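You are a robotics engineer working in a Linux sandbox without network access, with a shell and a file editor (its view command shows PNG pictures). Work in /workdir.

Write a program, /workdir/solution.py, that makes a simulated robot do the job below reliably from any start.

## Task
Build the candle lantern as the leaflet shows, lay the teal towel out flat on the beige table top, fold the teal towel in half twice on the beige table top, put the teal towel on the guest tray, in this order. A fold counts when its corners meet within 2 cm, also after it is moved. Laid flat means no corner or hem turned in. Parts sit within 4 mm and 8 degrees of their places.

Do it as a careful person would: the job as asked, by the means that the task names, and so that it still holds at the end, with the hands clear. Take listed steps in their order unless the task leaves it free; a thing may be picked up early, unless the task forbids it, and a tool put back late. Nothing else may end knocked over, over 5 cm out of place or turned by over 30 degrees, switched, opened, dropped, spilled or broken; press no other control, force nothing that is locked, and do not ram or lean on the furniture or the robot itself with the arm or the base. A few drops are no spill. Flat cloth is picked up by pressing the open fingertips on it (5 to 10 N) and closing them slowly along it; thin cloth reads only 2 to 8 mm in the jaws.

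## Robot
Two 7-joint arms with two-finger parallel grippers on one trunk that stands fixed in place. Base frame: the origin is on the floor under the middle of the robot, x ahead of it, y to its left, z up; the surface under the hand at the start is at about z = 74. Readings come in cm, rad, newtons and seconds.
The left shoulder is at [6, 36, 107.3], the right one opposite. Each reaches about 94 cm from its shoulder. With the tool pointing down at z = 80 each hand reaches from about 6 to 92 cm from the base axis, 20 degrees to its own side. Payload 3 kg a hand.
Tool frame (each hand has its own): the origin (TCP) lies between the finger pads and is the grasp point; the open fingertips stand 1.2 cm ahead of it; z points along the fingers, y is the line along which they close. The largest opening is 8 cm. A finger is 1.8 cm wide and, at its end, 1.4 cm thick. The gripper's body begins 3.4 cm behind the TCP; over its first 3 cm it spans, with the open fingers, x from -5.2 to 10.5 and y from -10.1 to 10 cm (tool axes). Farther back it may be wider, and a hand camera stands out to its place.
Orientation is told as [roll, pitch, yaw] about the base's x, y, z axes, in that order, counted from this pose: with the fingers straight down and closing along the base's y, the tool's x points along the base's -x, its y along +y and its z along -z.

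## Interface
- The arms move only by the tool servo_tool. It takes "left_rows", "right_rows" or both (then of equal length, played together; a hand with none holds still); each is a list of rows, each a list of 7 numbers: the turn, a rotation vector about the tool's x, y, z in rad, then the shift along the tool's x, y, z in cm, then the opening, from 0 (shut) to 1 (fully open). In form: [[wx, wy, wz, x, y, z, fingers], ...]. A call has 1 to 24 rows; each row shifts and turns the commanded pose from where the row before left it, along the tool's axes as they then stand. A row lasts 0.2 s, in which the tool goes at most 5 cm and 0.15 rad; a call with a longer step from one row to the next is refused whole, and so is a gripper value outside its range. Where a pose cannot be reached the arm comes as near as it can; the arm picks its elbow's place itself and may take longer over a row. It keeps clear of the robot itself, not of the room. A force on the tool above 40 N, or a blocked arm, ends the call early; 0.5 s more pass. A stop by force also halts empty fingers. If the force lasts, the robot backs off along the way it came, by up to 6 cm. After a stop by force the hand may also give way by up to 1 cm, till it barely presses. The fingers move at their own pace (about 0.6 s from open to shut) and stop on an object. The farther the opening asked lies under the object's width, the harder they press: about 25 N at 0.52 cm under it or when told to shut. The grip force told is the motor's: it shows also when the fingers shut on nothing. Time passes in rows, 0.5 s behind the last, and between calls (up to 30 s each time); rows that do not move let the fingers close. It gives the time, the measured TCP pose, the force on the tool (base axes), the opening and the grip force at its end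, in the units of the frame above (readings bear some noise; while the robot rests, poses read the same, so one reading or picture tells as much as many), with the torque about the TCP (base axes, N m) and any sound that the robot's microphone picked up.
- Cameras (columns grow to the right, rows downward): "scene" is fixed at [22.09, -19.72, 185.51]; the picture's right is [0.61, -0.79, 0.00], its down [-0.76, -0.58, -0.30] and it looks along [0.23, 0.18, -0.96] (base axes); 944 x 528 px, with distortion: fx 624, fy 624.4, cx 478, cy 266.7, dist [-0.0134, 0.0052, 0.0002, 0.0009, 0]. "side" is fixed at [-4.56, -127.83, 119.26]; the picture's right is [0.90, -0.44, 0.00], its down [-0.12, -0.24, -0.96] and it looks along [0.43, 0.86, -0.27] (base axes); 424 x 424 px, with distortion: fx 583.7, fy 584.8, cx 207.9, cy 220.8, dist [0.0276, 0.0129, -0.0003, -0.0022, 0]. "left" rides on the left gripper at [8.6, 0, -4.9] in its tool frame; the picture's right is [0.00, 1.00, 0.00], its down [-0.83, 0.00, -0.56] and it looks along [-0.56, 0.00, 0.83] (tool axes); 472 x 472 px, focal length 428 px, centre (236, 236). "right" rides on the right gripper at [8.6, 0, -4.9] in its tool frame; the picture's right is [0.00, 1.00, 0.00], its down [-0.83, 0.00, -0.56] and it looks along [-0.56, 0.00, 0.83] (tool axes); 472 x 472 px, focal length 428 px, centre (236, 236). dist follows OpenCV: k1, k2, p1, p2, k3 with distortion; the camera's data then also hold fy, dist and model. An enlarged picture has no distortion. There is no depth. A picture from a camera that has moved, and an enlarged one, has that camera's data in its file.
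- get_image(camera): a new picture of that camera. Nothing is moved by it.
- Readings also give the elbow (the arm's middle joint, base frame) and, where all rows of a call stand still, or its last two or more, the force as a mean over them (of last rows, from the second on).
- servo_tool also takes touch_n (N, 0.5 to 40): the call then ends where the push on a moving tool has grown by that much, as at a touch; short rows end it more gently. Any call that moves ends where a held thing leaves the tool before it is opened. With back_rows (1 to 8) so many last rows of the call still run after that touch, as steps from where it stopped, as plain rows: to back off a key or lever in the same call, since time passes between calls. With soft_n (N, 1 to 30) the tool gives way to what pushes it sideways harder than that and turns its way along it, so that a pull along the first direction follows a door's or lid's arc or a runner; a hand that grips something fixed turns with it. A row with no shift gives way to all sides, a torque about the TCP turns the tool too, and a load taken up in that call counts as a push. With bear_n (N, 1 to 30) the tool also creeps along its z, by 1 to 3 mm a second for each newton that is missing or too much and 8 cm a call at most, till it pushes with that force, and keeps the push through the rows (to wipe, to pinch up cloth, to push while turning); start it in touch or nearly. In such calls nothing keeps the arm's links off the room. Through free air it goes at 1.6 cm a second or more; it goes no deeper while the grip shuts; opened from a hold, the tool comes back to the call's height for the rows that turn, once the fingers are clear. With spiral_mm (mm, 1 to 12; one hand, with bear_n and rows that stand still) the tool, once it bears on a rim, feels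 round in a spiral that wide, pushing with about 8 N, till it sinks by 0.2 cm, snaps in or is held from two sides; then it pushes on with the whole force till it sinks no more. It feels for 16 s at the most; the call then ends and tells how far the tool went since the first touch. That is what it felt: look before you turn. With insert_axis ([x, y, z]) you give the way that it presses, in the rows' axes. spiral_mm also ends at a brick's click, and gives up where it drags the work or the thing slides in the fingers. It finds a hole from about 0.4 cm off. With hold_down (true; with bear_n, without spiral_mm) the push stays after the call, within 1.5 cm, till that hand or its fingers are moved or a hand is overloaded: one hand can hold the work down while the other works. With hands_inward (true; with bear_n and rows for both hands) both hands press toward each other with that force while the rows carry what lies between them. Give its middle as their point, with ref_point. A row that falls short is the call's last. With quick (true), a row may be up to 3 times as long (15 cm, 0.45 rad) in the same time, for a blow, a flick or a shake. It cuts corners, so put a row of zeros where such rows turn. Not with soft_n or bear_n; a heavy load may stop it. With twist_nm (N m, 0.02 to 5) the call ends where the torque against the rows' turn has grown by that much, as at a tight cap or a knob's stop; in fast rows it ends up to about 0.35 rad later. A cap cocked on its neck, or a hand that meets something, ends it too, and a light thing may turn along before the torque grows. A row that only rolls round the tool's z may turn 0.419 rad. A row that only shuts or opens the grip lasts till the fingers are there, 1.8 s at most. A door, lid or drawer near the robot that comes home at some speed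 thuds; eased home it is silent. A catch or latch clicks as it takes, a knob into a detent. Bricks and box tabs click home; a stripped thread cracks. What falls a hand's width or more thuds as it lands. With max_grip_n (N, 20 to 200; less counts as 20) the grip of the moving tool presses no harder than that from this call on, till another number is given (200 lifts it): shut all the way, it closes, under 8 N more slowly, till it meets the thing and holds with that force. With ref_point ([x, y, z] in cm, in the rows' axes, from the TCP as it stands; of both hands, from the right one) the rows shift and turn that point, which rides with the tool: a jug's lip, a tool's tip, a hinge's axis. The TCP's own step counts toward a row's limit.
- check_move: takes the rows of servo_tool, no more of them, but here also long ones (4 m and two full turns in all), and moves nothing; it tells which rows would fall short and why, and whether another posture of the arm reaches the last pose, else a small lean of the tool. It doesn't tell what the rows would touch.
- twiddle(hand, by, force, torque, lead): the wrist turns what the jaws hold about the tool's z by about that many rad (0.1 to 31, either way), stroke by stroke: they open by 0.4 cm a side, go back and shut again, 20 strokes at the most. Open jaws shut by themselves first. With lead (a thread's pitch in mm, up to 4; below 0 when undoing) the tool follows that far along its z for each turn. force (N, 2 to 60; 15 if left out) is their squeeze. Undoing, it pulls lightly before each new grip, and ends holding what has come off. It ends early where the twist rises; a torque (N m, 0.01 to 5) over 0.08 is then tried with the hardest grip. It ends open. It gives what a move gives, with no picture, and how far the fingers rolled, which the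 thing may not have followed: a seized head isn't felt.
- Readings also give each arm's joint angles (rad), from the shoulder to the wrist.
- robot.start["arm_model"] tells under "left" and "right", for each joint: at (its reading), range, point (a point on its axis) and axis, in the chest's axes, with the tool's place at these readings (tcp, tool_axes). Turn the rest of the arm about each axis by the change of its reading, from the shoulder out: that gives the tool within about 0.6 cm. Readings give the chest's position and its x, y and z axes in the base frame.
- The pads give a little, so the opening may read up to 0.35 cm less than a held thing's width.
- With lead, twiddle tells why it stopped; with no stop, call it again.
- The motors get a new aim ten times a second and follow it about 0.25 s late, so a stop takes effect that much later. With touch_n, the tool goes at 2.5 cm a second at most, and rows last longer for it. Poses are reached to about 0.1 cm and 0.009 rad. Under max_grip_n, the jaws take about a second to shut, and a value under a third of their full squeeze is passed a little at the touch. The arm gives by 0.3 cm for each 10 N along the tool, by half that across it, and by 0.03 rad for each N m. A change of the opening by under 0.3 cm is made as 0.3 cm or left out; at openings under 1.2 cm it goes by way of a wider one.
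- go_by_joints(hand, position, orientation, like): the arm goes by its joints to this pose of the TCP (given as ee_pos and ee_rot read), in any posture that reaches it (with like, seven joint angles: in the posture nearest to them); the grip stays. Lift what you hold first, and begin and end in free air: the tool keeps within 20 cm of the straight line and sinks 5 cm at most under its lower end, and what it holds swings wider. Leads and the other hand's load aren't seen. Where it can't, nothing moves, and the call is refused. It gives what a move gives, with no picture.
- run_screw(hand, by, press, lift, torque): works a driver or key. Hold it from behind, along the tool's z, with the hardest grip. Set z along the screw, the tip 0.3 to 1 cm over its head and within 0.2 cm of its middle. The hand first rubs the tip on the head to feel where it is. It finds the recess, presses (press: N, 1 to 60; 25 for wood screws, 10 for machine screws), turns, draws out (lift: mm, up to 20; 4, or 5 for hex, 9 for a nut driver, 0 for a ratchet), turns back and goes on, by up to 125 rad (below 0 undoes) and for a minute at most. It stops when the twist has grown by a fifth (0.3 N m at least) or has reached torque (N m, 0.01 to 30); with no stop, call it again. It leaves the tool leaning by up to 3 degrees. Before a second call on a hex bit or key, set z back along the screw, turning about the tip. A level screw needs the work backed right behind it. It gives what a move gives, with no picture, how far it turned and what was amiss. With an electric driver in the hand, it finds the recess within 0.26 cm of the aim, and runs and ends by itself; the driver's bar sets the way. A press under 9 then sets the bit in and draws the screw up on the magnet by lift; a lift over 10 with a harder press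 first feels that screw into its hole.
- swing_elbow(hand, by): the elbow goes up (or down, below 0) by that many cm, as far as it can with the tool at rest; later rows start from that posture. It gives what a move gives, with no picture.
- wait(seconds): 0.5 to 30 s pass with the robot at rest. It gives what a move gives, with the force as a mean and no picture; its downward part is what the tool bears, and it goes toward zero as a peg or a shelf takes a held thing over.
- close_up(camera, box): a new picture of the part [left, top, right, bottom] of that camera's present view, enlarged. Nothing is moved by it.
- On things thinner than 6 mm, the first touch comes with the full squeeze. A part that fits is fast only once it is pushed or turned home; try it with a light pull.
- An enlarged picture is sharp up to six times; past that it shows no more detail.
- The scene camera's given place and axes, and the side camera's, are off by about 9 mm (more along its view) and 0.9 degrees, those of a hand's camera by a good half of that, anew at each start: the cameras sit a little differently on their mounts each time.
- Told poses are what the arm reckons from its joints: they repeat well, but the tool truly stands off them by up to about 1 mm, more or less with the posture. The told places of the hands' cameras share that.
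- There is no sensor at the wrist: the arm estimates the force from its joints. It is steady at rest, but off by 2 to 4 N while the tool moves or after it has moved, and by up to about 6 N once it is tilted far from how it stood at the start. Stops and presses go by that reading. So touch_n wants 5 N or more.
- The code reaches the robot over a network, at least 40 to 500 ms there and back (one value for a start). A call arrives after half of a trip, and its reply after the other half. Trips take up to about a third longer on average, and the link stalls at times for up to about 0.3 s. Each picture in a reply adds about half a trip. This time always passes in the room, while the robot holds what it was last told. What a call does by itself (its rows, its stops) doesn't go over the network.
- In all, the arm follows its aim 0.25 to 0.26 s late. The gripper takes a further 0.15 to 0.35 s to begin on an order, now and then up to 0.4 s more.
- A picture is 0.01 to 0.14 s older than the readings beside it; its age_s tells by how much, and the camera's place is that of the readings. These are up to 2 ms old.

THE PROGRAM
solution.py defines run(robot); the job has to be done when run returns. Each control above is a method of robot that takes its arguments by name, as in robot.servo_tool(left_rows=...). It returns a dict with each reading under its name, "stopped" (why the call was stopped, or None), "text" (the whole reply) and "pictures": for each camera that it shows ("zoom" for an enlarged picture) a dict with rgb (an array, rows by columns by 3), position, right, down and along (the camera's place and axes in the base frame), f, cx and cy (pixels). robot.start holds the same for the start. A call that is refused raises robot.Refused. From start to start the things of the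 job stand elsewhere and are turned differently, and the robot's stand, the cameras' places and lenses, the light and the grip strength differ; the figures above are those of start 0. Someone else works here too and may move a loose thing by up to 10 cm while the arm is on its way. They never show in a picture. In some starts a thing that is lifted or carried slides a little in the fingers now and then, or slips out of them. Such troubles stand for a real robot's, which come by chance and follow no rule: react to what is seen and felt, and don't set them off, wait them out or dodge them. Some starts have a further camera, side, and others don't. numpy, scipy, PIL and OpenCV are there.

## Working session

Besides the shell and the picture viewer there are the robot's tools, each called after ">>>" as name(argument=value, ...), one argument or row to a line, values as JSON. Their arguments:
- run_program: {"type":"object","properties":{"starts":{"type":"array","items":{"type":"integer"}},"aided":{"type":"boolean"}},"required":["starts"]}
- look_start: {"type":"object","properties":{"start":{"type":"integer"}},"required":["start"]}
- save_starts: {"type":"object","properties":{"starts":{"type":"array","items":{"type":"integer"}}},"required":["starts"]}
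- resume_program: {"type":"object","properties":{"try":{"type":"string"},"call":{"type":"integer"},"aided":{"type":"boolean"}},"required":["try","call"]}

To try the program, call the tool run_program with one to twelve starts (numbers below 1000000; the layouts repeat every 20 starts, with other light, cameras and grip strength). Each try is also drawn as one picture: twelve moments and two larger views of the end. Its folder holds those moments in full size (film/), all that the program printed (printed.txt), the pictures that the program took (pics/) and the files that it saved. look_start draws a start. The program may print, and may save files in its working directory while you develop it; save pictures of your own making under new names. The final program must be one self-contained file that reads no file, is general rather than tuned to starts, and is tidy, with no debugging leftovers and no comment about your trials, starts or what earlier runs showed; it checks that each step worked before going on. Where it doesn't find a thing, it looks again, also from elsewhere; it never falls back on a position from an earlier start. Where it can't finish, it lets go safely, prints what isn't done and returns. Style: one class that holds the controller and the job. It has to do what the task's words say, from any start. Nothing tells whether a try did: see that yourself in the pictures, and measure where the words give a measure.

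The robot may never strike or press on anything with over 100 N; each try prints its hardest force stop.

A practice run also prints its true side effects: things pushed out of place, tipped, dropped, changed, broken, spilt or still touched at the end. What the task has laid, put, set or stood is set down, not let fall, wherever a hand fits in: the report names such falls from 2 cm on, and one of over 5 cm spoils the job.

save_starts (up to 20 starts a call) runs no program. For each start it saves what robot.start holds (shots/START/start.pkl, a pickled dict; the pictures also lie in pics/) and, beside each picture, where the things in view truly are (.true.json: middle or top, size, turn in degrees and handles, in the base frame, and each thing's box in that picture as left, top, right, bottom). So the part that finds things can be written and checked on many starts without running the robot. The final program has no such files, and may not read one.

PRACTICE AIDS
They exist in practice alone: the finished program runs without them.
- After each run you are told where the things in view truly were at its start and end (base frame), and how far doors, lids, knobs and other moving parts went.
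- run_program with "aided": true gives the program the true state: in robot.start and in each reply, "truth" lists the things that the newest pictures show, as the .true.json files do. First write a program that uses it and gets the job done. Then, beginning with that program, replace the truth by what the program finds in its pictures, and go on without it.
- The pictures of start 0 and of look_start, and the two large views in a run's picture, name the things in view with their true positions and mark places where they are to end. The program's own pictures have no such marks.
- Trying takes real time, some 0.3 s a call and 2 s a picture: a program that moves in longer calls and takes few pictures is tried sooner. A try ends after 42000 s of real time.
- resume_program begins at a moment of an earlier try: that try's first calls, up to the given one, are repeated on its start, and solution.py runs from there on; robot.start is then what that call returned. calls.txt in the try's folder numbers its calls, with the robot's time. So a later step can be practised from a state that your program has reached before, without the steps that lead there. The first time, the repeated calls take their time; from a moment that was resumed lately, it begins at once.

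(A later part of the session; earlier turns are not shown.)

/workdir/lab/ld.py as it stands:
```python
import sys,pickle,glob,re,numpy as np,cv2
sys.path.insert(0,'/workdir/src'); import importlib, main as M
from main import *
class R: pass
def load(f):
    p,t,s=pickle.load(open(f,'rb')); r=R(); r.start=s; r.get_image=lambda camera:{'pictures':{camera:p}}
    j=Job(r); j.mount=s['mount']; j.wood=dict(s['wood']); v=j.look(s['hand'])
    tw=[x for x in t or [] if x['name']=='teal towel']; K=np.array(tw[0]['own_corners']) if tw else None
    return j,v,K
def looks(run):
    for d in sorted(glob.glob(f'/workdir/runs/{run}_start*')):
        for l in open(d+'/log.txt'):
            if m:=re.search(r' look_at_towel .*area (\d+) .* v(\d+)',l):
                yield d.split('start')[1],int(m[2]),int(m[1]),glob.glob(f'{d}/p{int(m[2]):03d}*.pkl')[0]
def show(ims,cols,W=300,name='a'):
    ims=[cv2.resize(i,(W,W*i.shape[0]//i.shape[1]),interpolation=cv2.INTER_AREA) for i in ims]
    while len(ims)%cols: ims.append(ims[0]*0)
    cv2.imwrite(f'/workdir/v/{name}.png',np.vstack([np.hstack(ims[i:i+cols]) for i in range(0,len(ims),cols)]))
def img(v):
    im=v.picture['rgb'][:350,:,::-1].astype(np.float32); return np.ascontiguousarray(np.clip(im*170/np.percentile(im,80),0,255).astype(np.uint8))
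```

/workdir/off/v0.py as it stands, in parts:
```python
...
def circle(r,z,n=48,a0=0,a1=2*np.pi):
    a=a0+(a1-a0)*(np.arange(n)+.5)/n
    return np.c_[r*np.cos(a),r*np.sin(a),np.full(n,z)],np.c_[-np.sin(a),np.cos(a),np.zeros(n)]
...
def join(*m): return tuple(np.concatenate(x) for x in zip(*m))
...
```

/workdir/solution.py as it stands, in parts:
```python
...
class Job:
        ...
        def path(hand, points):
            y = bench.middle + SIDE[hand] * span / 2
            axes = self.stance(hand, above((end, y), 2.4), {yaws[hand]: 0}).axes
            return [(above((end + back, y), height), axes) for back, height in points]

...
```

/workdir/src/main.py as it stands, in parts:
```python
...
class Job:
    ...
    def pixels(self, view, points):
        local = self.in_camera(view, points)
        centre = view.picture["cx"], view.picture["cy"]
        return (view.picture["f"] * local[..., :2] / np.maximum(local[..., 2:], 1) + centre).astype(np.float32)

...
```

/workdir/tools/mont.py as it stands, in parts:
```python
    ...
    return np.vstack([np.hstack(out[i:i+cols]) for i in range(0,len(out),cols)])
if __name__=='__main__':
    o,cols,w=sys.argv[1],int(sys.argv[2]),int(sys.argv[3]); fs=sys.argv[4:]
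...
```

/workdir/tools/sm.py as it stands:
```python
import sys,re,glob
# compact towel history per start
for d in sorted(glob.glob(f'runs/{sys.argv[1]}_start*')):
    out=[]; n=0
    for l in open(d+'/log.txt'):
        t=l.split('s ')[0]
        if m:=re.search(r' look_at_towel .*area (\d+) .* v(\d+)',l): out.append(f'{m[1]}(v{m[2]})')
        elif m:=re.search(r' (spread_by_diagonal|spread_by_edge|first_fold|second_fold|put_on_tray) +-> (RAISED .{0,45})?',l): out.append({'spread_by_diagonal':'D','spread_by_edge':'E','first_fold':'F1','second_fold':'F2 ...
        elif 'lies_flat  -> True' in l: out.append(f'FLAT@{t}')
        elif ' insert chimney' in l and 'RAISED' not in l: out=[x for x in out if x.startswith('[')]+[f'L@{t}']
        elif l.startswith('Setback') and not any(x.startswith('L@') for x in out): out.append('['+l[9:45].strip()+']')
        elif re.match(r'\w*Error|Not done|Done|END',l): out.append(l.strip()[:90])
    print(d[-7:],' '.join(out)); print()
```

```bash
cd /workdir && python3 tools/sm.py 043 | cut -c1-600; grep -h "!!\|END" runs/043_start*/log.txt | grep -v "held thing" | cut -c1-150
```

```text
tart100 356(v17) [stopped in row 4 (left hand): the he] [the chimney was not found standing] [the chimney is no longer where it wa] [the chimney is no longer where it wa] [the chimney is no longer where it wa] [the chimney is no longer where it wa] RuntimeError: the chimney could not be put in its place END 322.4 real 784

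tart102 L@227 373(v39) D 660(v44) E 1302(v45) FLAT@367 676(v46) F1 355(v48) F2 336(v55) 361(v56) TRAY 351(v59) D 722(v67) D 676(v75) D TimeoutError: real cap END 977.5 real 5923

tart103 L@225 362(v39) D 754(v48) E 1309(v49) FLAT@428 687(v50) F1 356(v52) F2 344(v60) 350(v61) TRAY 344(v64) D 647(v73) E 1290(v74) FLAT@841 685(v75) F1 357(v77) F2 END 1023.1 real 5875

tart104 [the cup is no longer where it was] L@258 366(v45) D 730(v51) E 1260(v52) E!stopped in row 8 (left hand): the force on th! 1258(v53) E 1269(v54) FLAT@506 672(v55) F1 F2!stopped in row 11 (left hand): the arm was bl! 424(v57) D 483(v75) D TimeoutError: real cap END 939.8 real 5905

tart105 [stopped in row 6 (left hand): the he] [the cup is no longer where it was] [stopped in row 5 (left hand): the he] [stopped in row 6 (right hand): the h] [the candle is no longer where it was] L@450 435(v77) D 726(v81) E 1276(v82) FLAT@579 672(v83) F1 356(v85) F2 351(v92) 364(v93) TRAY 363(v96) D 702(v104) E 1269(v105) E 1186(v106) E 1286(v107) FLAT@1096 670(v108) F1 362(v110) F2 TimeoutError: real cap END 1240.1 real 5921

tart106 [the chimney is no longer where it wa] L@234 348(v48) D 659(v52) E 1282(v53) FLAT@356 676(v54) F1 351(v56) F2 345(v63) 367(v64) TRAY 363(v67) D 698(v75) E 1264(v76) E 1295(v77) FLAT@777 695(v79) F1!the folded towel measures 33.8 by 23.3 cm! END 838.9 real 4716

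tart107 L@217 415(v39) D 445(v47) E 1208(v48) E 1302(v49) FLAT@446 681(v50) F1 364(v52) F2 344(v59) 334(v60) TRAY 328(v63) D 708(v71) E 1264(v72) E 1294(v73) FLAT@874 682(v74) F1 357(v76) F2 TimeoutError: real cap END 1021.5 real 5929

tart110 [the cup is no longer where it was] L@242 358(v45) D 705(v57) E 1287(v58) FLAT@537 670(v59) F1 356(v61) F2 350(v67) 345(v68) TRAY 333(v72) D 680(v80) D TimeoutError: real cap END 1019.6 real 5909

tart113 [the candle is no longer where it was] L@266 414(v48) D 630(v56) E 1257(v57) E 1222(v58) E 1281(v59) FLAT@553 694(v60) F1 377(v62) F2 361(v70) D 683(v81) D TimeoutError: real cap END 1039.3 real 5904

tart114 L@226 384(v41) D 743(v47) E 1299(v48) FLAT@380 671(v49) F1 348(v51) F2 329(v59) D 824(v68) E 1292(v69) FLAT@768 673(v70) F1 352(v72) F2 350(v78) 344(v79) TRAY END 942.3 real 5293

tart115 [the candle is no longer where it was] L@232 424(v45) D 532(v49) D 778(v57) D 727(v61) E 1192(v62) E 1289(v63) FLAT@645 690(v64) F1 373(v66) F2 363(v74) D TimeoutError: real cap END 996.1 real 5901

tart119 [the candle is no longer where it was] L@262 338(v48) D 608(v59) D 510(v63) D 603(v71) E 1309(v72) FLAT@747 688(v73) F1 374(v75) F2 END 938.1 real 5726

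END 322.4 real 784
   !! #129 stopped in row 2 (right hand): it sank and bears again, or is held from two sides; the commanded pose is now t
END 977.5 real 5923
END 1023.1 real 5875
   !! #81 stopped in row 2 (right hand): it sank and bears again, or is held from two sides; the commanded pose is now t
   !! #147 stopped in row 2 (right hand): it sank and bears again, or is held from two sides; the commanded pose is now t
   !! #215 stopped in row 8 (left hand): the force on the tool passed its limit at 40 N (the readings are from after the 
   !! #261 stopped in row 11 (left hand): the arm was blocked (arm near the other arm); the commanded pose is now the mea
END 939.8 real 5905
   !! #233 stopped in row 2 (right hand): it sank and bears again, or is held from two sides; the commanded pose is now t
END 1240.1 real 5921
   !! #360 stopped in row 8 (right hand): the force on the tool passed its limit at 47 N (the readings are from after the
END 838.9 real 4716
   !! #127 stopped in row 2 (right hand): it sank and bears again, or is held from two sides; the commanded pose is now t
END 1021.5 real 5929
   !! #129 stopped in row 2 (right hand): it sank and bears again, or is held from two sides; the commanded pose is now t
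END 1019.6 real 5909
   !! #227 stopped in row 7 (right hand): the force on the tool passed its limit at 40 N (the readings are from after the
   !! #244 stopped in row 7 (left hand): the force on the tool passed its limit at 40 N (the readings are from after the 
END 1039.3 real 5904
END 942.3 real 5293
END 996.1 real 5901
   !! #68 stopped in row 2 (right hand): it sank and bears again, or is held from two sides; the commanded pose is now t
   !! #152 stopped in row 2 (right hand): it sank and bears again, or is held from two sides; the commanded pose is now t
END 938.1 real 5726
```

```bash
cd /workdir && cat > tools/tg.py <<'E'
import sys,glob,json,numpy as np
np.set_printoptions(precision=1,suppress=True,floatmode='fixed',linewidth=220,sign=' ')
def D(L): L=np.array(L)[:,:2]; return max(np.linalg.norm(a-b) for a in L for b in L)
for run in sys.argv[1:]:
  for d in sorted(glob.glob(f'runs/{run}_start*')):
    for l in open(d+'/log.txt'):
        if not l.startswith('DATA'): continue
        r=json.loads(l[5:]); L=np.array(r['K'])[r['O']]; tag=r['tag']
        if tag=='flat': print(d[-3:],f"t{r['t']:.0f}",' '.join(f'{k}{r[k]}' for k in('psi','near','far','end','extra','ease','roll') if k in r)); continue
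        if tag=='half':
            u=(L[3]-L[0])[:2]; u/=np.linalg.norm(u); M=np.c_[u,[-u[1],u[0]]]; H=L
            print('    half n',(L[1]-L[0])[:2]@M,'f',(L[2]-L[3])[:2]@M,'z',L[:,2]); continue
        f=lambda L,M=M:str(((np.array(L)[1:,:2]-np.array(L)[0,:2])@M).ravel())+f' z{np.array(L)[3,2]:.1f} D{D(L):.1f}'
        if tag=='packet': print('    pack',f(L),'L1 moved',(L[0]-H[0])[:2]@M,'top',r['top'])
        if tag=='tug': print('     tug',f(L),'| pulled',f(r['C']),f"| drop{r['drop']} b{r['bear']} m{r['m']} i{r['inset']} h{r['h']} d{np.array(r['d'])} g{r['g']} z{r['z']} L1{(L[0]-r['A'][0])[:2]@M}")
        if tag=='tray': print('    tray',f(L,np.array([[0,1],[-1,0.]])),L[0])
E
python3 tools/tg.py 043
```

```text
102 t367 psi-0.15 near0.59 far-0.09 end5.67 extra0.33 ease0.6 roll0
    half n [-0.7  0.5] f [-0.5  1.1] z [ 0.3  1.3  0.8  0.3]
    pack [-0.7  0.5 -0.7  0.5  1.6 -0.1] z3.3 D2.4 L1 moved [ 0.5  0.2] top 3.3
     tug [-0.4  0.2  1.0 -0.3  4.2  0.3] z5.6 D4.6 | pulled [-0.4  0.2  2.1 -0.5  5.6 -0.2] z5.1 D6.0 | drop0.1 b10 m3.3 i2.5 h1.8 d[-2.4  0.6] g0.8 z0.96 L1[-2.8  0.1]
     tug [ 1.3 -0.3  2.3 -0.6  2.8 -0.3] z6.6 D2.8 | pulled [ 1.8 -0.4  3.2 -0.6  3.6 -0.1] z6.3 D3.6 | drop0.5 b7 m3.3 i2.5 h3.0 d[-3.4 -0.3] g0.96 z0.98 L1[-2.6 -0.1]
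     tug [-0.4 -0.1 -1.3 -0.5 -0.6 -0.3] z3.5 D1.4 | pulled [ 1.2  0.4  3.5  0.7  4.0  0.3] z6.2 D4.0 | drop0 b7 m3.8 i2.5 h1.8 d[-3.6  0.0] g0.92 z1.0 L1[-1.9 -1.0]
    tray [-0.8 -0.4 -1.3  0.5  0.6  0.4] z2.6 D1.9 [ 52.5 -32.2   0.9]
103 t428 psi-0.13 near0.66 far-0.07 end5.25 extra1.04 ease0.6 roll0.15
    half n [-0.6  0.6] f [-0.6  0.7] z [ 0.7  1.6  1.0  0.3]
    pack [-0.5  0.6 -0.9 -0.0  0.8 -0.7] z2.4 D1.8 L1 moved [ 0.4  0.1] top 2.7
     tug [-0.7  0.4 -0.1  0.4  1.6  0.3] z2.9 D2.3 | pulled [-0.6  0.5  2.7  0.4  4.1  0.6] z3.6 D4.7 | drop-0.3 b7 m3.8 i2.5 h3.0 d[-1.1  1.0] g0.68 z1.16 L1[-1.2  0.3]
     tug [-0.9  0.6 -0.1  1.0  1.6  0.6] z3.2 D2.5 | pulled [-0.7  0.5  1.6  0.4  3.4  0.5] z3.7 D4.1 | drop-0.15 b7 m3.3 i3.5 h1.8 d[-2.4 -0.1] g0.83 z1.01 L1[-2.5 -0.7]
     tug [-1.5  0.4 -1.6  1.0 -0.8  0.8] z1.5 D1.9 | pulled [-1.6  0.4  0.7  1.2  2.3  0.6] z4.1 D3.9 | drop-0.3 b7 m3.3 i3.5 h1.8 d[-1.9 -0.1] g0.83 z1.05 L1[-0.4 -0.2]
     tug [-1.0  0.2 -1.2  1.0 -0.2 -0.0] z0.6 D1.6 | pulled [-1.0  0.4  0.3  1.7  3.1 -0.2] z1.3 D4.1 | drop0 b7 m3.8 i2.5 h3.0 d[ 0.9 -0.4] g0.44 z1.07 L1[ 0.2  0.3]
    tray [-0.4  0.5 -0.2  1.6  1.9  0.7] z2.8 D2.3 [ 67.3 -38.3   1.0]
103 t841 psi-0.18 near0.7 far-0.15 end5.74 extra1.09 ease1.2 roll0.15
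    half n [-0.2  0.6] f [-0.4  1.2] z [ 0.3  1.5  1.1  0.3]
    pack [-0.3  0.6 -0.5 -0.0  1.8 -0.9] z3.1 D2.6 L1 moved [ 0.6  0.1] top 3.8
     tug [-0.4  0.6  1.4  0.7  4.2 -0.2] z5.6 D4.7 | pulled [-0.3  0.6  2.3  0.9  5.1 -0.7] z5.4 D5.6 | drop0.1 b7 m3.3 i2.5 h1.8 d[-2.1  1.1] g0.78 z1.12 L1[-2.7  0.1]
     tug [ 2.2  0.6 -2.5  0.8 -1.4  0.3] z3.9 D4.7 | pulled [ 4.0 -0.1  1.7 -0.9  4.5 -0.5] z6.9 D4.5 | drop0.5 b7 m3.3 i3.5 h1.8 d[-3.9  0.8] g1.12 z0.8 L1[-1.0 -0.1]
     tug [-0.2  0.4 -4.1  0.9 -2.4  0.2] z1.8 D4.2 | pulled [ 1.2  0.6 -3.5  1.2  0.5 -0.9] z2.2 D4.8 | drop0.1 b7 m3.3 i3.5 h1.8 d[ 1.5  0.2] g0.47 z0.97 L1[ 1.4  0.0]
     tug [ 0.1  0.4 -3.0  0.8 -0.9  0.2] z1.7 D3.1 | pulled [ 2.3  0.9 -2.1  1.0  4.6 -1.5] z3.7 D7.2 | drop0 b10 m3.3 i3.5 h1.8 d[ 2.5  0.2] g0.31 z0.72 L1[-0.2  0.8]
104 t506 psi-0.13 near0.64 far-0.08 end5.83 extra0.49 ease1.2 roll0
    half n [-1.0  0.2] f [-0.7  0.8] z [ 0.3  0.7  0.8  0.3]
    pack [-0.9  0.2  8.4  0.9  9.5 -0.7] z6.7 D10.4 L1 moved [ 0.4  0.2] top 10.1
105 t579 psi-0.16 near0.66 far-0.15 end5.42 extra0.53 ease1.2 roll0.15
    half n [-0.7 -0.0] f [ 1.1  3.0] z [ 0.3  1.0  1.2  0.2]
    pack [-0.6  0.1 -0.9  0.9  1.9 -0.4] z3.8 D3.1 L1 moved [ 0.5  0.3] top 4.2
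     tug [-0.3  0.1  0.9  0.6  2.1  0.3] z4.3 D2.4 | pulled [-0.3  0.1  1.5  0.7  2.6 -0.4] z3.1 D3.0 | drop-0.15 b7 m3.3 i3.5 h1.8 d[-2.2  0.8] g0.83 z1.09 L1[-2.1 -0.1]
     tug [-0.4 -0.0  0.5  0.7  1.8  0.5] z4.6 D2.2 | pulled [-0.3  0.1  2.2 -0.5  4.2  0.1] z5.5 D4.5 | drop-0.15 b10 m3.8 i2.5 h1.8 d[-2.4 -0.1] g0.8 z0.85 L1[-1.0 -0.0]
     tug [-0.5 -0.0 -1.3  0.6 -0.2  0.1] z4.5 D1.5 | pulled [-0.4 -0.0  0.7 -0.4  3.4 -0.0] z5.3 D3.8 | drop-0.3 b10 m3.3 i2.5 h3.0 d[-2.6 -0.3] g0.83 z0.88 L1[-0.5 -0.0]
    tray [-0.2  0.0 -1.6  1.7  0.3  1.2] z3.2 D2.3 [ 66.7 -33.6   0.9]
105 t1096 psi-0.19 near0.69 far-0.02 end5.6 extra0.91 ease1.2 roll0.15
    half n [-1.1 -0.2] f [-1.3  0.7] z [ 0.3  1.5  0.8  0.3]
    pack [-1.1 -0.1  0.5  0.7  2.9 -0.9] z3.0 D4.1 L1 moved [ 0.4  0.2] top 3.5
     tug [-0.6 -0.8  0.5  0.3  2.7 -0.8] z4.4 D3.3 | pulled [-0.7 -0.7 -0.7 -0.9  2.6 -2.2] z5.6 D3.6 | drop0.5 b7 m3.8 i3.5 h1.8 d[-2.5  1.4] g1.09 z1.01 L1[-1.0  1.6]
106 t356 psi-0.16 near0.65 far-0.12 end5.89 extra0.62 ease0.6 roll0.15
    half n [-0.7  0.4] f [ 0.7  2.7] z [ 0.3  1.4  1.4  0.2]
    pack [-0.9  0.3 -0.9  0.3  1.6 -0.5] z3.6 D2.7 L1 moved [ 0.9  0.3] top 4.0
     tug [-0.5  0.2 -0.5  0.3  0.6  0.1] z3.9 D1.1 | pulled [-0.5  0.2  0.7  0.2  1.6 -0.4] z3.0 D2.2 | drop-0.3 b7 m3.8 i3.5 h3.0 d[-2.4  1.0] g0.83 z1.14 L1[-0.7  0.2]
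     tug [-0.6  0.1  0.1 -0.4  1.1  0.4] z4.2 D1.7 | pulled [-0.5  0.1  2.2 -0.5  3.7  0.2] z5.3 D4.2 | drop0.1 b10 m3.8 i2.5 h1.8 d[-0.9  0.0] g0.8 z0.62 L1[-0.7 -0.0]
     tug [-0.6 -0.0 -0.4 -0.6  0.5  0.2] z4.3 D1.2 | pulled [-0.5 -0.0  3.1 -1.0  3.6  0.1] z5.4 D4.1 | drop-0.3 b7 m3.3 i2.5 h1.8 d[-1.4 -0.6] g0.74 z0.93 L1[-0.8 -0.4]
    tray [-0.3  0.2 -0.8  1.4  1.0  1.1] z3.1 D1.8 [ 67.5 -32.4   0.9]
106 t777 psi-0.19 near0.58 far-0.16 end6.04 extra0.91 ease0.6 roll0
    half n [-4.3 -4.3] f [-4.7  2.1] z [ 1.1  0.0  0.6  0.4]
107 t446 psi-0.17 near0.59 far-0.16 end6.07 extra0.64 ease1.2 roll0
    half n [-0.5  0.7] f [-0.5  1.7] z [ 0.3  1.3  1.3  0.3]
    pack [-0.4  0.7 -0.2  0.4  2.4 -1.3] z2.9 D3.4 L1 moved [ 0.8  0.4] top 4.1
     tug [-0.5  0.5 -0.1  0.3  1.5 -0.1] z3.1 D2.1 | pulled [-0.5  0.5  0.1  0.3  4.2 -1.0] z4.8 D4.9 | drop0 b7 m3.3 i2.5 h1.8 d[-2.6  1.8] g0.3 z1.15 L1[-1.8  0.6]
     tug [-0.4  0.4  1.9  0.3  2.2 -0.4] z4.6 D2.7 | pulled [-0.4  0.4  3.1  0.4  4.0 -1.2] z5.1 D4.6 | drop0 b10 m3.3 i2.5 h1.8 d[-1.8  0.4] g0.55 z0.94 L1[-2.1  0.1]
     tug [-0.5  0.4 -0.3 -0.3  1.0 -0.0] z3.7 D1.6 | pulled [-0.4  0.4  2.4 -0.3  4.4 -1.9] z6.1 D5.3 | drop0.1 b7 m3.3 i3.5 h3.0 d[-3.0  0.8] g0.69 z1.04 L1[-2.3  0.5]
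    tray [-0.2  0.7  0.2  1.0  1.7  0.8] z3.0 D1.9 [ 62.2 -32.9   0.9]
107 t874 psi-0.18 near0.68 far-0.13 end5.05 extra0.64 ease1.2 roll0.15
    half n [-0.5  0.3] f [-0.7  1.2] z [ 0.4  0.8  0.9  0.3]
    pack [-0.6  0.2 -0.8  0.8  0.9 -0.5] z2.4 D2.1 L1 moved [ 0.6  0.2] top 3.0
     tug [-0.7  0.2 -0.9  0.7  0.1  0.4] z2.2 D1.1 | pulled [-0.7  0.3 -0.7  0.7  2.3  0.3] z3.7 D3.0 | drop-0.15 b10 m3.3 i2.5 h3.0 d[-1.6  1.2] g0.31 z0.75 L1[ 0.1  0.0]
     tug [-0.8  0.3  0.8 -0.5  0.8  0.0] z4.7 D1.8 | pulled [-0.8  0.3  1.2 -0.5  1.9  0.2] z4.6 D2.7 | drop0.1 b7 m3.8 i2.5 h1.8 d[-0.8 -0.5] g0.72 z0.99 L1[-0.6 -0.3]
110 t537 psi-0.12 near0.58 far-0.07 end5.11 extra0.44 ease0.6 roll0
    half n [-0.3  0.8] f [-0.2  1.4] z [ 0.3  1.3  0.9  0.4]
    pack [-0.3  0.9 -0.8  0.6  0.9 -0.7] z2.8 D2.1 L1 moved [ 0.7  0.3] top 4.0
     tug [-0.3  0.7 -0.9  0.7  0.5  0.7] z3.1 D1.4 | pulled [-0.3  0.7 -0.8  0.6  3.2  0.6] z4.0 D4.0 | drop-0.3 b10 m3.3 i2.5 h3.0 d[-1.1  1.3] g0.32 z1.04 L1[-0.3 -0.1]
     tug [-0.3  0.7 -0.6  0.6  0.1  0.3] z2.9 D0.8 | pulled [-0.3  0.8 -0.5  0.7  3.5 -0.0] z5.3 D4.1 | drop-0.15 b7 m3.8 i2.5 h3.0 d[-0.8 -0.3] g0.4 z1.02 L1[-0.4  0.1]
    tray [-0.2  0.6 -0.2  0.7  1.5  0.7] z3.1 D1.7 [ 62.3 -41.3   0.9]
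113 t553 psi-0.18 near0.7 far-0.12 end5.34 extra0.89 ease1.2 roll0
    half n [-2.0 -0.4] f [-2.3  2.2] z [ 0.4  1.0  0.7  0.3]
    pack [-2.1 -0.2  0.7  1.6  0.9 -0.8] z2.5 D3.4 L1 moved [ 0.7  0.0] top 3.3
     tug [-2.0 -0.3  0.4  2.3  0.3  0.5] z2.4 D3.5 | pulled [-2.0 -0.4  0.5  2.2  2.4  0.1] z3.6 D4.4 | drop0 b10 m3.3 i2.5 h3.0 d[-1.5  1.8] g0.51 z0.69 L1[ 0.1  0.5]
     tug [-2.2 -0.4  0.7  2.7  0.5  1.1] z2.1 D4.2 | pulled [-2.1 -0.5  1.3  2.8  2.5  0.9] z3.7 D4.8 | drop-0.15 b7 m3.3 i3.5 h1.8 d[-1.0  0.4] g0.68 z0.88 L1[-0.5 -0.0]
     tug [-2.1 -0.6 -0.7  1.8 -0.7  0.2] z2.5 D2.7 | pulled [-2.1 -0.6 -0.2  1.4  3.8  0.5] z4.5 D6.0 | drop-0.15 b7 m3.3 i3.5 h3.0 d[-1.3 -0.7] g0.61 z0.87 L1[-0.6 -0.1]
     tug [-2.0 -0.6 -0.8  1.6 -0.2  0.3] z3.0 D2.5 | pulled [-2.1 -0.6 -0.3 -0.7  4.4 -0.4] z5.1 D6.5 | drop-0.15 b10 m3.8 i3.5 h1.8 d[ 0.8  0.3] g0.65 z0.55 L1[ 0.4  0.3]
114 t380 psi-0.14 near0.7 far-0.11 end5.44 extra0.94 ease0.6 roll0.15
    half n [-0.3 -0.2] f [-0.5  0.9] z [ 0.3  1.5  0.9  0.3]
    pack [-0.4 -0.2 -0.6 -0.6  1.6 -0.9] z3.1 D2.2 L1 moved [ 0.5  0.2] top 3.1
     tug [-0.5 -0.2  0.9 -1.1  3.4 -0.5] z5.3 D3.9 | pulled [-0.6 -0.2  1.7 -1.0  5.5 -1.8] z5.5 D6.3 | drop0.1 b7 m3.3 i3.5 h1.8 d[-2.4  0.8] g0.7 z0.99 L1[-2.8 -0.1]
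     tug [ 2.1 -0.5  0.8 -1.1  2.0 -1.0] z5.6 D2.2 | pulled [ 3.4 -0.2  4.3 -0.9  5.4 -1.1] z6.2 D5.5 | drop0.5 b10 m3.3 i2.5 h3.0 d[-2.6  0.1] g1.01 z0.75 L1[-1.8  0.4]
     tug [ 1.0 -0.7 -0.9 -1.2 -1.1 -1.4] z2.6 D2.2 | pulled [ 3.1 -1.1  2.3 -1.8  6.0 -2.0] z6.6 D6.4 | drop0.1 b10 m3.8 i3.5 h3.0 d[-2.8  0.6] g0.89 z0.82 L1[-1.3  0.6]
     tug [-0.2 -0.4 -2.9 -0.7 -0.7 -0.2] z2.6 D3.0 | pulled [-0.3 -0.4 -2.9 -0.5  1.3 -1.3] z2.5 D4.3 | drop-0.15 b10 m3.3 i2.5 h1.8 d[ 1.5  1.4] g0.44 z0.56 L1[ 1.5  0.5]
114 t768 psi-0.13 near0.7 far-0.17 end5.14 extra0.5 ease0.6 roll0.15
    half n [-0.5  0.2] f [-0.7  1.2] z [ 0.3  1.9  0.9  0.3]
    pack [-0.6  0.3 -1.1 -0.4  0.6 -1.3] z2.9 D2.0 L1 moved [ 0.5  0.2] top 3.5
     tug [-0.7  0.3 -1.1 -0.4  0.4  0.0] z2.7 D1.6 | pulled [-0.7  0.2 -1.1 -0.5  2.1 -1.1] z3.6 D3.3 | drop-0.3 b7 m3.8 i3.5 h3.0 d[-0.8  1.4] g0.46 z1.02 L1[-0.6  0.2]
     tug [-0.8 -0.0 -0.8 -0.6  0.2 -0.4] z2.8 D1.1 | pulled [-0.6 -0.0 -0.3 -0.6  3.2 -1.1] z4.2 D4.0 | drop0 b10 m3.3 i2.5 h1.8 d[-1.2 -0.1] g0.34 z0.74 L1[-1.4  0.3]
    tray [-0.4 -0.1 -0.6 -0.7  0.5 -0.2] z3.3 D1.2 [ 72.1 -41.6   0.9]
115 t645 psi-0.17 near0.71 far-0.01 end5.37 extra0.65 ease0.6 roll0
    half n [-2.4 -0.7] f [-2.3  2.4] z [ 0.3  0.9  0.3  0.7]
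    pack [-2.1 -0.5  0.4  1.5  1.0 -1.4] z2.1 D3.2 L1 moved [ 0.8  0.1] top 3.7
     tug [-2.2 -0.4  0.2  3.4  0.1  0.8] z2.1 D4.5 | pulled [-2.0 -0.5  0.7  3.2  2.2  0.6] z3.6 D4.5 | drop0.1 b7 m3.3 i3.5 h3.0 d[-1.5  2.4] g0.61 z0.98 L1[ 0.4  0.2]
     tug [-2.2 -0.5 -0.3  3.2 -0.1  0.9] z2.8 D4.1 | pulled [-2.2 -0.5 -0.1  1.5  2.9  1.3] z4.1 D5.4 | drop0.1 b7 m3.3 i2.5 h3.0 d[-0.4 -0.0] g0.7 z0.98 L1[-0.4 -0.0]
     tug [-2.2 -0.5 -1.1  2.1 -0.7 -0.5] z2.0 D2.8 | pulled [-2.1 -0.5 -0.9  1.1  1.3 -0.4] z3.9 D3.4 | drop0 b7 m3.8 i3.5 h3.0 d[-0.2 -0.8] g1.18 z0.98 L1[ 0.4  0.1]
     tug [-2.2 -0.4 -0.3  2.2  0.6  0.4] z3.9 D3.2 | pulled [-2.1 -0.4  0.4  2.2  2.6 -0.1] z4.5 D4.7 | drop-0.15 b7 m3.8 i2.5 h1.8 d[ 0.9  1.6] g1.25 z0.9 L1[ 0.6  0.8]
119 t747 psi-0.14 near0.66 far-0.05 end5.82 extra0.62 ease1.2 roll0.15
    half n [-2.2 -2.9] f [-0.8  2.6] z [ 0.3  1.3  0.9  0.3]
    pack [-2.1 -2.7  1.7  1.1  1.7  0.3] z3.5 D5.3 L1 moved [ 0.7  0.3] top 3.6
     tug [-2.0 -2.7 -0.2 -0.5  0.7 -0.2] z4.7 D3.7 | pulled [-2.2 -2.4  1.5 -0.2  2.6  0.0] z4.7 D5.4 | drop0.1 b10 m3.8 i2.5 h3.0 d[-2.4 -1.1] g0.77 z0.56 L1[-0.2 -0.3]
     tug [-1.9 -2.6 -0.4 -0.8 -0.8 -0.8] z3.7 D3.2 | pulled [-2.0 -2.5  2.1 -1.1  3.0 -0.0] z4.7 D5.6 | drop0.1 b10 m3.3 i2.5 h3.0 d[-1.0 -0.4] g0.76 z0.7 L1[ 0.0  0.0]
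     tug [-1.8 -3.0 -0.7 -0.9 -0.4 -0.6] z3.1 D3.5 | pulled [-1.8 -3.0 -0.6 -0.9  4.1 -0.7] z4.4 D6.4 | drop-0.3 b7 m3.3 i2.5 h3.0 d[ 0.9  0.4] g0.5 z1.19 L1[-0.4  0.1]
     tug [-1.6 -2.7 -0.9 -0.5 -0.4 -0.2] z3.5 D3.1 | pulled [-1.6 -3.0  1.8 -1.5  3.8 -1.5] z5.4 D5.7 | drop0 b10 m3.3 i3.5 h3.0 d[ 0.5  0.1] g0.56 z0.68 L1[ 0.3 -0.3]
```

```bash
cd /workdir && for d in runs/043_start* runs/042_start*; do python3 - $d <<'E'
import sys,os,glob,time
d=sys.argv[1]; fs=sorted(glob.glob(d+'/p0*.pkl'))
f=lambda p:time.strftime('%H:%M',time.gmtime(os.path.getmtime(p)))
print(d,f(d+'/solution.py'),f(fs[0]),f(fs[-1]),f(d+'/log.txt'),f(d+'/film.png'),open(d+'/log.txt').read().split('\n')[-2])
E
done; nproc; uptime
```

```text
runs/043_start100 22:41 22:41 22:54 22:54 00:00 END 322.4 real 784
runs/043_start102 22:42 22:42 00:16 00:20 00:00 END 977.5 real 5923
runs/043_start103 22:41 22:41 00:19 00:19 00:00 END 1023.1 real 5875
runs/043_start104 22:42 22:42 00:20 00:20 00:00 END 939.8 real 5905
runs/043_start105 22:42 22:42 23:41 00:20 00:00 END 1240.1 real 5921
runs/043_start106 22:42 22:42 00:00 00:00 00:00 END 838.9 real 4716
runs/043_start107 22:41 22:41 00:19 00:20 00:00 END 1021.5 real 5929
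runs/043_start110 22:42 22:42 00:15 00:20 00:00 END 1019.6 real 5909
runs/043_start113 22:41 22:41 00:18 00:20 00:00 END 1039.3 real 5904
runs/043_start114 22:42 22:42 00:10 00:10 00:00 END 942.3 real 5293
runs/043_start115 22:41 22:41 00:14 00:20 00:00 END 996.1 real 5901
runs/043_start119 22:41 22:41 00:17 00:17 00:00 END 938.1 real 5726
runs/042_start80 20:28 20:28 21:19 21:24 00:00 END 533.3 real 3383
runs/042_start81 20:28 20:28 21:29 21:29 00:00 END 690.1 real 3633
runs/042_start83 20:28 20:28 21:14 21:14 00:00 END 570.3 real 2743
runs/042_start84 20:28 20:28 21:13 21:14 00:00 END 548.9 real 2730
runs/042_start86 20:28 20:28 21:18 21:18 00:00 END 625.3 real 3031
runs/042_start88 20:28 20:28 21:24 21:24 00:00 END 622.5 real 3375
runs/042_start89 20:28 20:28 21:20 21:26 00:00 END 631.3 real 3483
runs/042_start91 20:28 20:28 21:25 21:25 00:00 END 662.9 real 3455
runs/042_start92 20:28 20:28 21:25 21:25 00:00 END 540.5 real 3390
runs/042_start94 20:28 20:28 21:15 21:19 00:00 END 573.7 real 3106
runs/042_start96 20:28 20:28 21:25 21:26 00:00 END 612.5 real 3442
runs/042_start99 20:28 20:28 20:31 20:31 00:00 END 78.7 real 194
2
 02:40:27 up 1 day, 17:03,  0 users,  load average: 0.00, 0.00, 0.00
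```

```bash
cd /workdir && grep -n -A60 "insert candle" runs/043_start100/log.txt | cut -c1-230 | head -70; echo; grep -n "pick chimney\|pick cup\|pick candle" runs/043_start100/log.txt | cut -c1-250
```

```text
31:139s #87 insert candle -0.2 -> None T[64.0, -48.5, 77.7] tilt 0 yaw 42.0T[50.4, -48.5, 75.1] tilt 0 yaw -90.0 | R[66.3 -48.6 93.2] g7.97 f[0 -0 -0]
32-144s #90  sight_ring left -> ([50.19 21.88 82.40] v31) 
33-153s #95 pick left chimney -> (pitch=0 bias=0) T[50.2, 22.0, 83.5] tilt 1 yaw -110.0 | L[50.1 21.9 88.6] g5.05 f[0 0 -2]
34-153s #95 free_spot  -> [49.80 13.40 74.00] 
35-   !! #96 stopped in row 4 (left hand): the held thing left the tool; the commanded pose is now the measured one
36-154s #96 set_down left -> RAISED stopped in row 4 (left hand): the held thing left the tool;   | L[49.8 13.4 89.5] g0.0 f[0 1 0]
37-Setback: stopped in row 4 (left hand): the held thing left the tool; the commanded pose is now the measured one
38-158s #98 let_go  -> None 
39-161s #100 find_tray  -> v33 (middle=[50.10 -48.60] length=34.40 width=22.20 axis=[1.00 0.00])T[50.4, -48.5, 75.1] tilt 0 yaw -90.0
40-170s #107  find_parts  -> {} T[50.3, 22.1, 76.6]
41-183s #119  find_parts  -> {} T[50.3, 22.1, 76.6]
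42-208s #138  find_parts  -> {} T[50.3, 22.1, 76.6]
43-208s #138 search chimney -> RAISED the chimney was not found standing 
44-Setback: the chimney was not found standing
45-211s #139 let_go  -> None 
46-213s #141 find_tray  -> v52 (middle=[50.00 -48.60] length=34.60 width=22.20 axis=[1.00 -0.00])T[50.4, -48.5, 75.1] tilt 0 yaw -90.0
47-229s #154  find_parts  -> {chi:[74.50 14.80 74.00]} T[50.3, 22.1, 76.6]
48-229s #154 search chimney -> None 
49-232s #156  sight_ring left -> (None v59) 
50-232s #156 pick left chimney -> RAISED the chimney is no longer where it was T[50.3, 22.1, 76.6] tilt 90 yaw 177.0 | L[75.3 14.8 95.8] g8.0 f[0 -0 1]
51-Setback: the chimney is no longer where it was
52-234s #157 let_go  -> None 
53-236s #159 find_tray  -> v60 (middle=[50.20 -48.60] length=34.60 width=22.20 axis=[1.00 -0.00])T[50.4, -48.5, 75.1] tilt 0 yaw -90.0
54-246s #166  find_parts  -> {} T[50.3, 22.1, 76.6]
55-259s #178  find_parts  -> {chi:[74.50 14.80 74.00]} T[50.3, 22.1, 76.6]
56-259s #178 search chimney -> None 
57-261s #180  sight_ring left -> (None v70) 
58-261s #180 pick left chimney -> RAISED the chimney is no longer where it was T[50.3, 22.1, 76.6] tilt 90 yaw 177.0 | L[74.9 14.6 95.5] g8.0 f[-1 1 0]
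59-Setback: the chimney is no longer where it was
60-264s #181 let_go  -> None 
61-266s #183 find_tray  -> v71 (middle=[50.10 -48.50] length=34.80 width=22.00 axis=[1.00 0.00])T[50.4, -48.5, 75.1] tilt 0 yaw -90.0
62-273s #190  find_parts  -> {} T[50.3, 22.1, 76.6]
63-286s #202  find_parts  -> {chi:[74.50 14.80 74.00]} T[50.3, 22.1, 76.6]
64-286s #202 search chimney -> None 
65-288s #204  sight_ring left -> (None v81) 
66-288s #204 pick left chimney -> RAISED the chimney is no longer where it was T[50.3, 22.1, 76.6] tilt 90 yaw 177.0 | L[75.0 14.7 95.5] g8.0 f[-1 1 2]
67-Setback: the chimney is no longer where it was
68-291s #205 let_go  -> None 
69-294s #207 find_tray  -> v82 (middle=[50.00 -48.60] length=34.60 width=22.20 axis=[1.00 -0.00])T[50.4, -48.5, 75.1] tilt 0 yaw -90.0
70-302s #214  find_parts  -> {} T[50.3, 22.1, 76.6]
71-314s #226  find_parts  -> {chi:[74.50 14.80 74.00]} T[50.3, 22.1, 76.6]
72-314s #226 search chimney -> None 
73-317s #228  sight_ring left -> (None v92) 
74-317s #228 pick left chimney -> RAISED the chimney is no longer where it was T[50.3, 22.1, 76.6] tilt 90 yaw 177.0 | L[75.1 14.9 95.7] g8.0 f[-0 2 1]
75-Setback: the chimney is no longer where it was
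76-320s #229 let_go  -> None 
77-322s #231 find_tray  -> v93 (middle=[50.09 -48.48] length=34.75 width=22.21 axis=[1.00 0.01])T[50.4, -48.5, 75.1] tilt 0 yaw -90.0
78-Traceback (most recent call last):
79-  File "solution.py", line 1255, in run
80-    try: _job(j)
81-         ~~~~^^^
82-  File "solution.py", line 1321, in _job
83-    j.build_lantern()
84-    ~~~~~~~~~~~~~~~^^
85-  File "solution.py", line 678, in build_lantern
86-    raise RuntimeError(f"the {name} could not be put in its place")
87-RuntimeError: the chimney could not be put in its place
88-END 322.4 real 784
```

```bash
cd /workdir/lab && cat > s2.py <<'E'
from ld import *
import json
def snaps(run='043'):
    for d in sorted(glob.glob(f'/workdir/runs/{run}_start*')):
        recs=[json.loads(l[5:]) for l in open(d+'/log.txt') if l.startswith('DATA')]
        for f in sorted(glob.glob(d+'/p*_snap_*.pkl')):
            n=int(f.split('/p')[-1][:3]); r=[r for r in recs if r['v']<n][-1]
            yield d[-3:],n,r['tag'],f[-5],r['O'],f
COL=[(0,0,255),(0,200,255),(0,255,0),(255,0,255)]
def full(v):
    im=v.picture['rgb'][:,:,::-1].astype(np.float32); return np.ascontiguousarray(np.clip(im*190/np.percentile(im[:350],85),0,255).astype(np.uint8))
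def crop(j,v,L,r=100,mark=True,z=1.6):
    im=full(v); P=j.pixels(v,L); c=P.mean(0); 
    im=cv2.warpAffine(im,np.float32([[z,0,z*(r-c[0])],[0,z,z*(r-c[1])]]),(int(2*r*z),)*2,flags=cv2.INTER_CUBIC)
    if mark:
        for p,k in zip(P,COL): cv2.circle(im,tuple(int(x) for x in z*(p-c+r)),2,k,-1)
    return im
if __name__=='__main__':
    tags,hand=sys.argv[1].split(','),sys.argv[2]; ims=[]
    S=[s for s in snaps(sys.argv[5] if len(sys.argv)>5 else '043') if s[2] in tags and s[3]==hand]; print(len(S))
    for s,n,tag,h,O,f in S[int(sys.argv[3]):int(sys.argv[4])]:
        j,v,K=load(f); L=K[O] if tag!='half' else K[O][:2]
        im=crop(j,v,L); cv2.putText(im,f'{s} {n} {tag}',(4,14),0,.5,(255,255,255),1); ims.append(im)
    show(ims,4,320)
E
python3 s2.py packet r 0 16
```

```text
14
```

View /workdir/v/a.png

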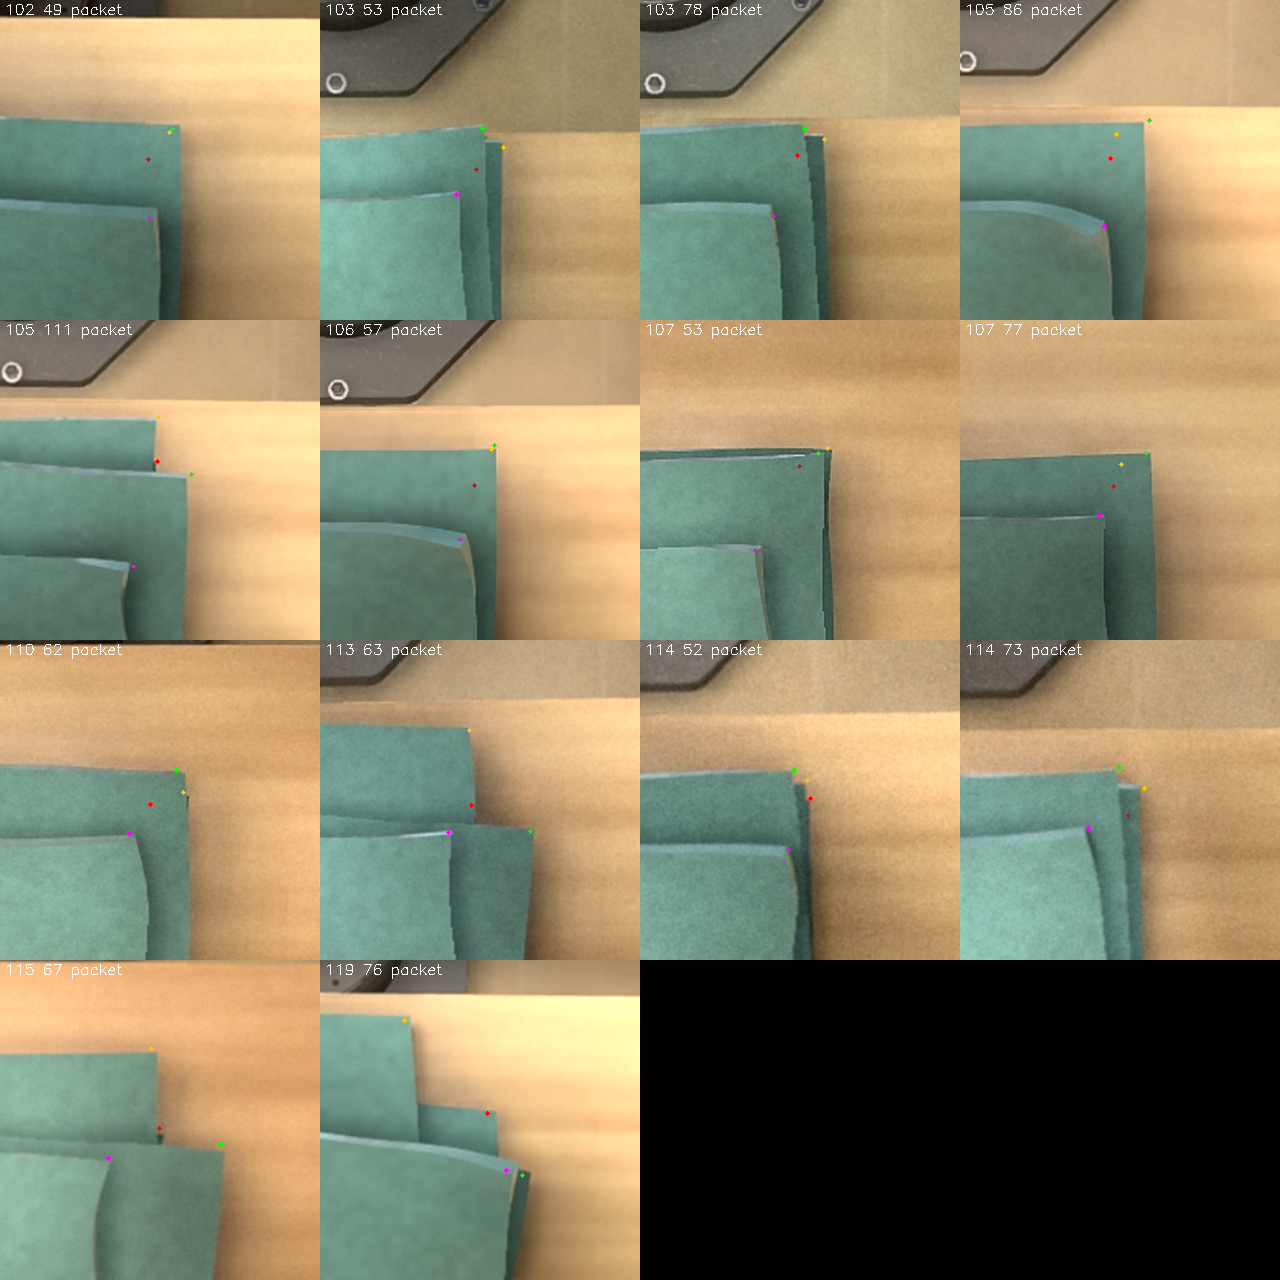

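```bash
cd /workdir/lab && python3 s2.py packet,tug l 0 16
```

```text
28
```

View /workdir/v/a.png

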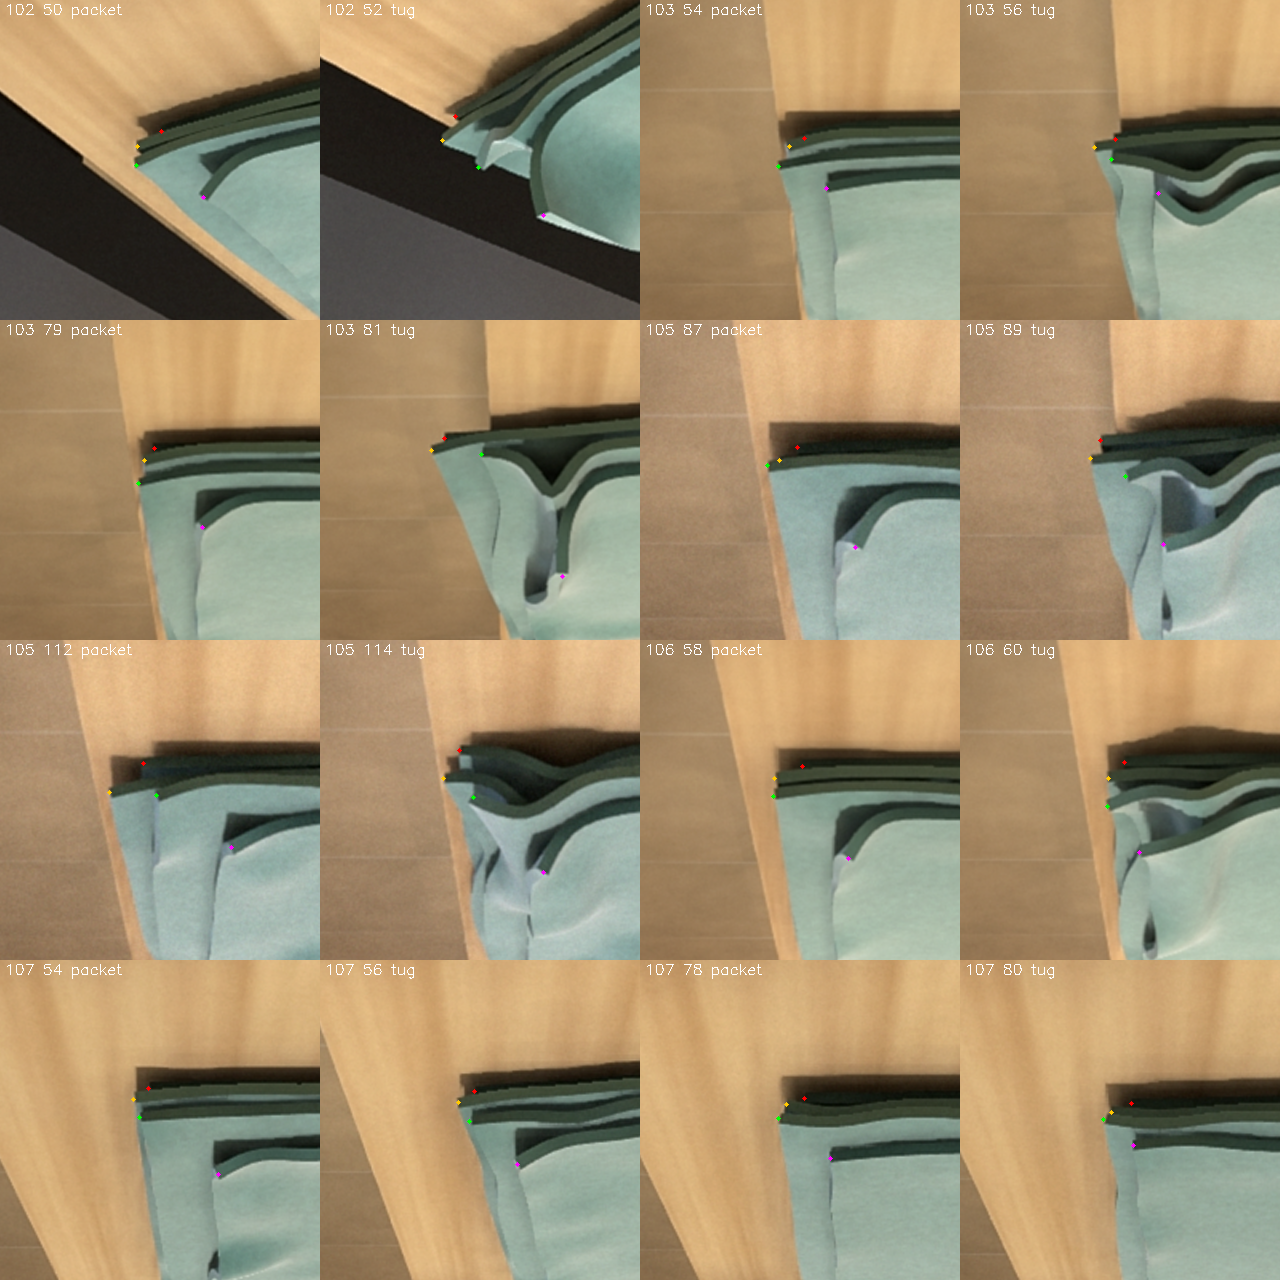

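```bash
cd /workdir/lab && python3 - <<'E'
from s2 import *
ims=[]
want={('107',55),('107',79),('110',64),('110',66),('114',75),('114',77),('106',59),('113',65),('103',59)}
for s,n,tag,h,O,f in snaps():
    if h=='r' and (tag=='tray' or (s,n) in want):
        j,v,K=load(f); im=crop(j,v,K[O]); cv2.putText(im,f'{s} {n} {tag}',(4,14),0,.5,(255,255,255),1); ims.append(im)
show(ims[:16],4,320)
E
```

```text
(no output)
```

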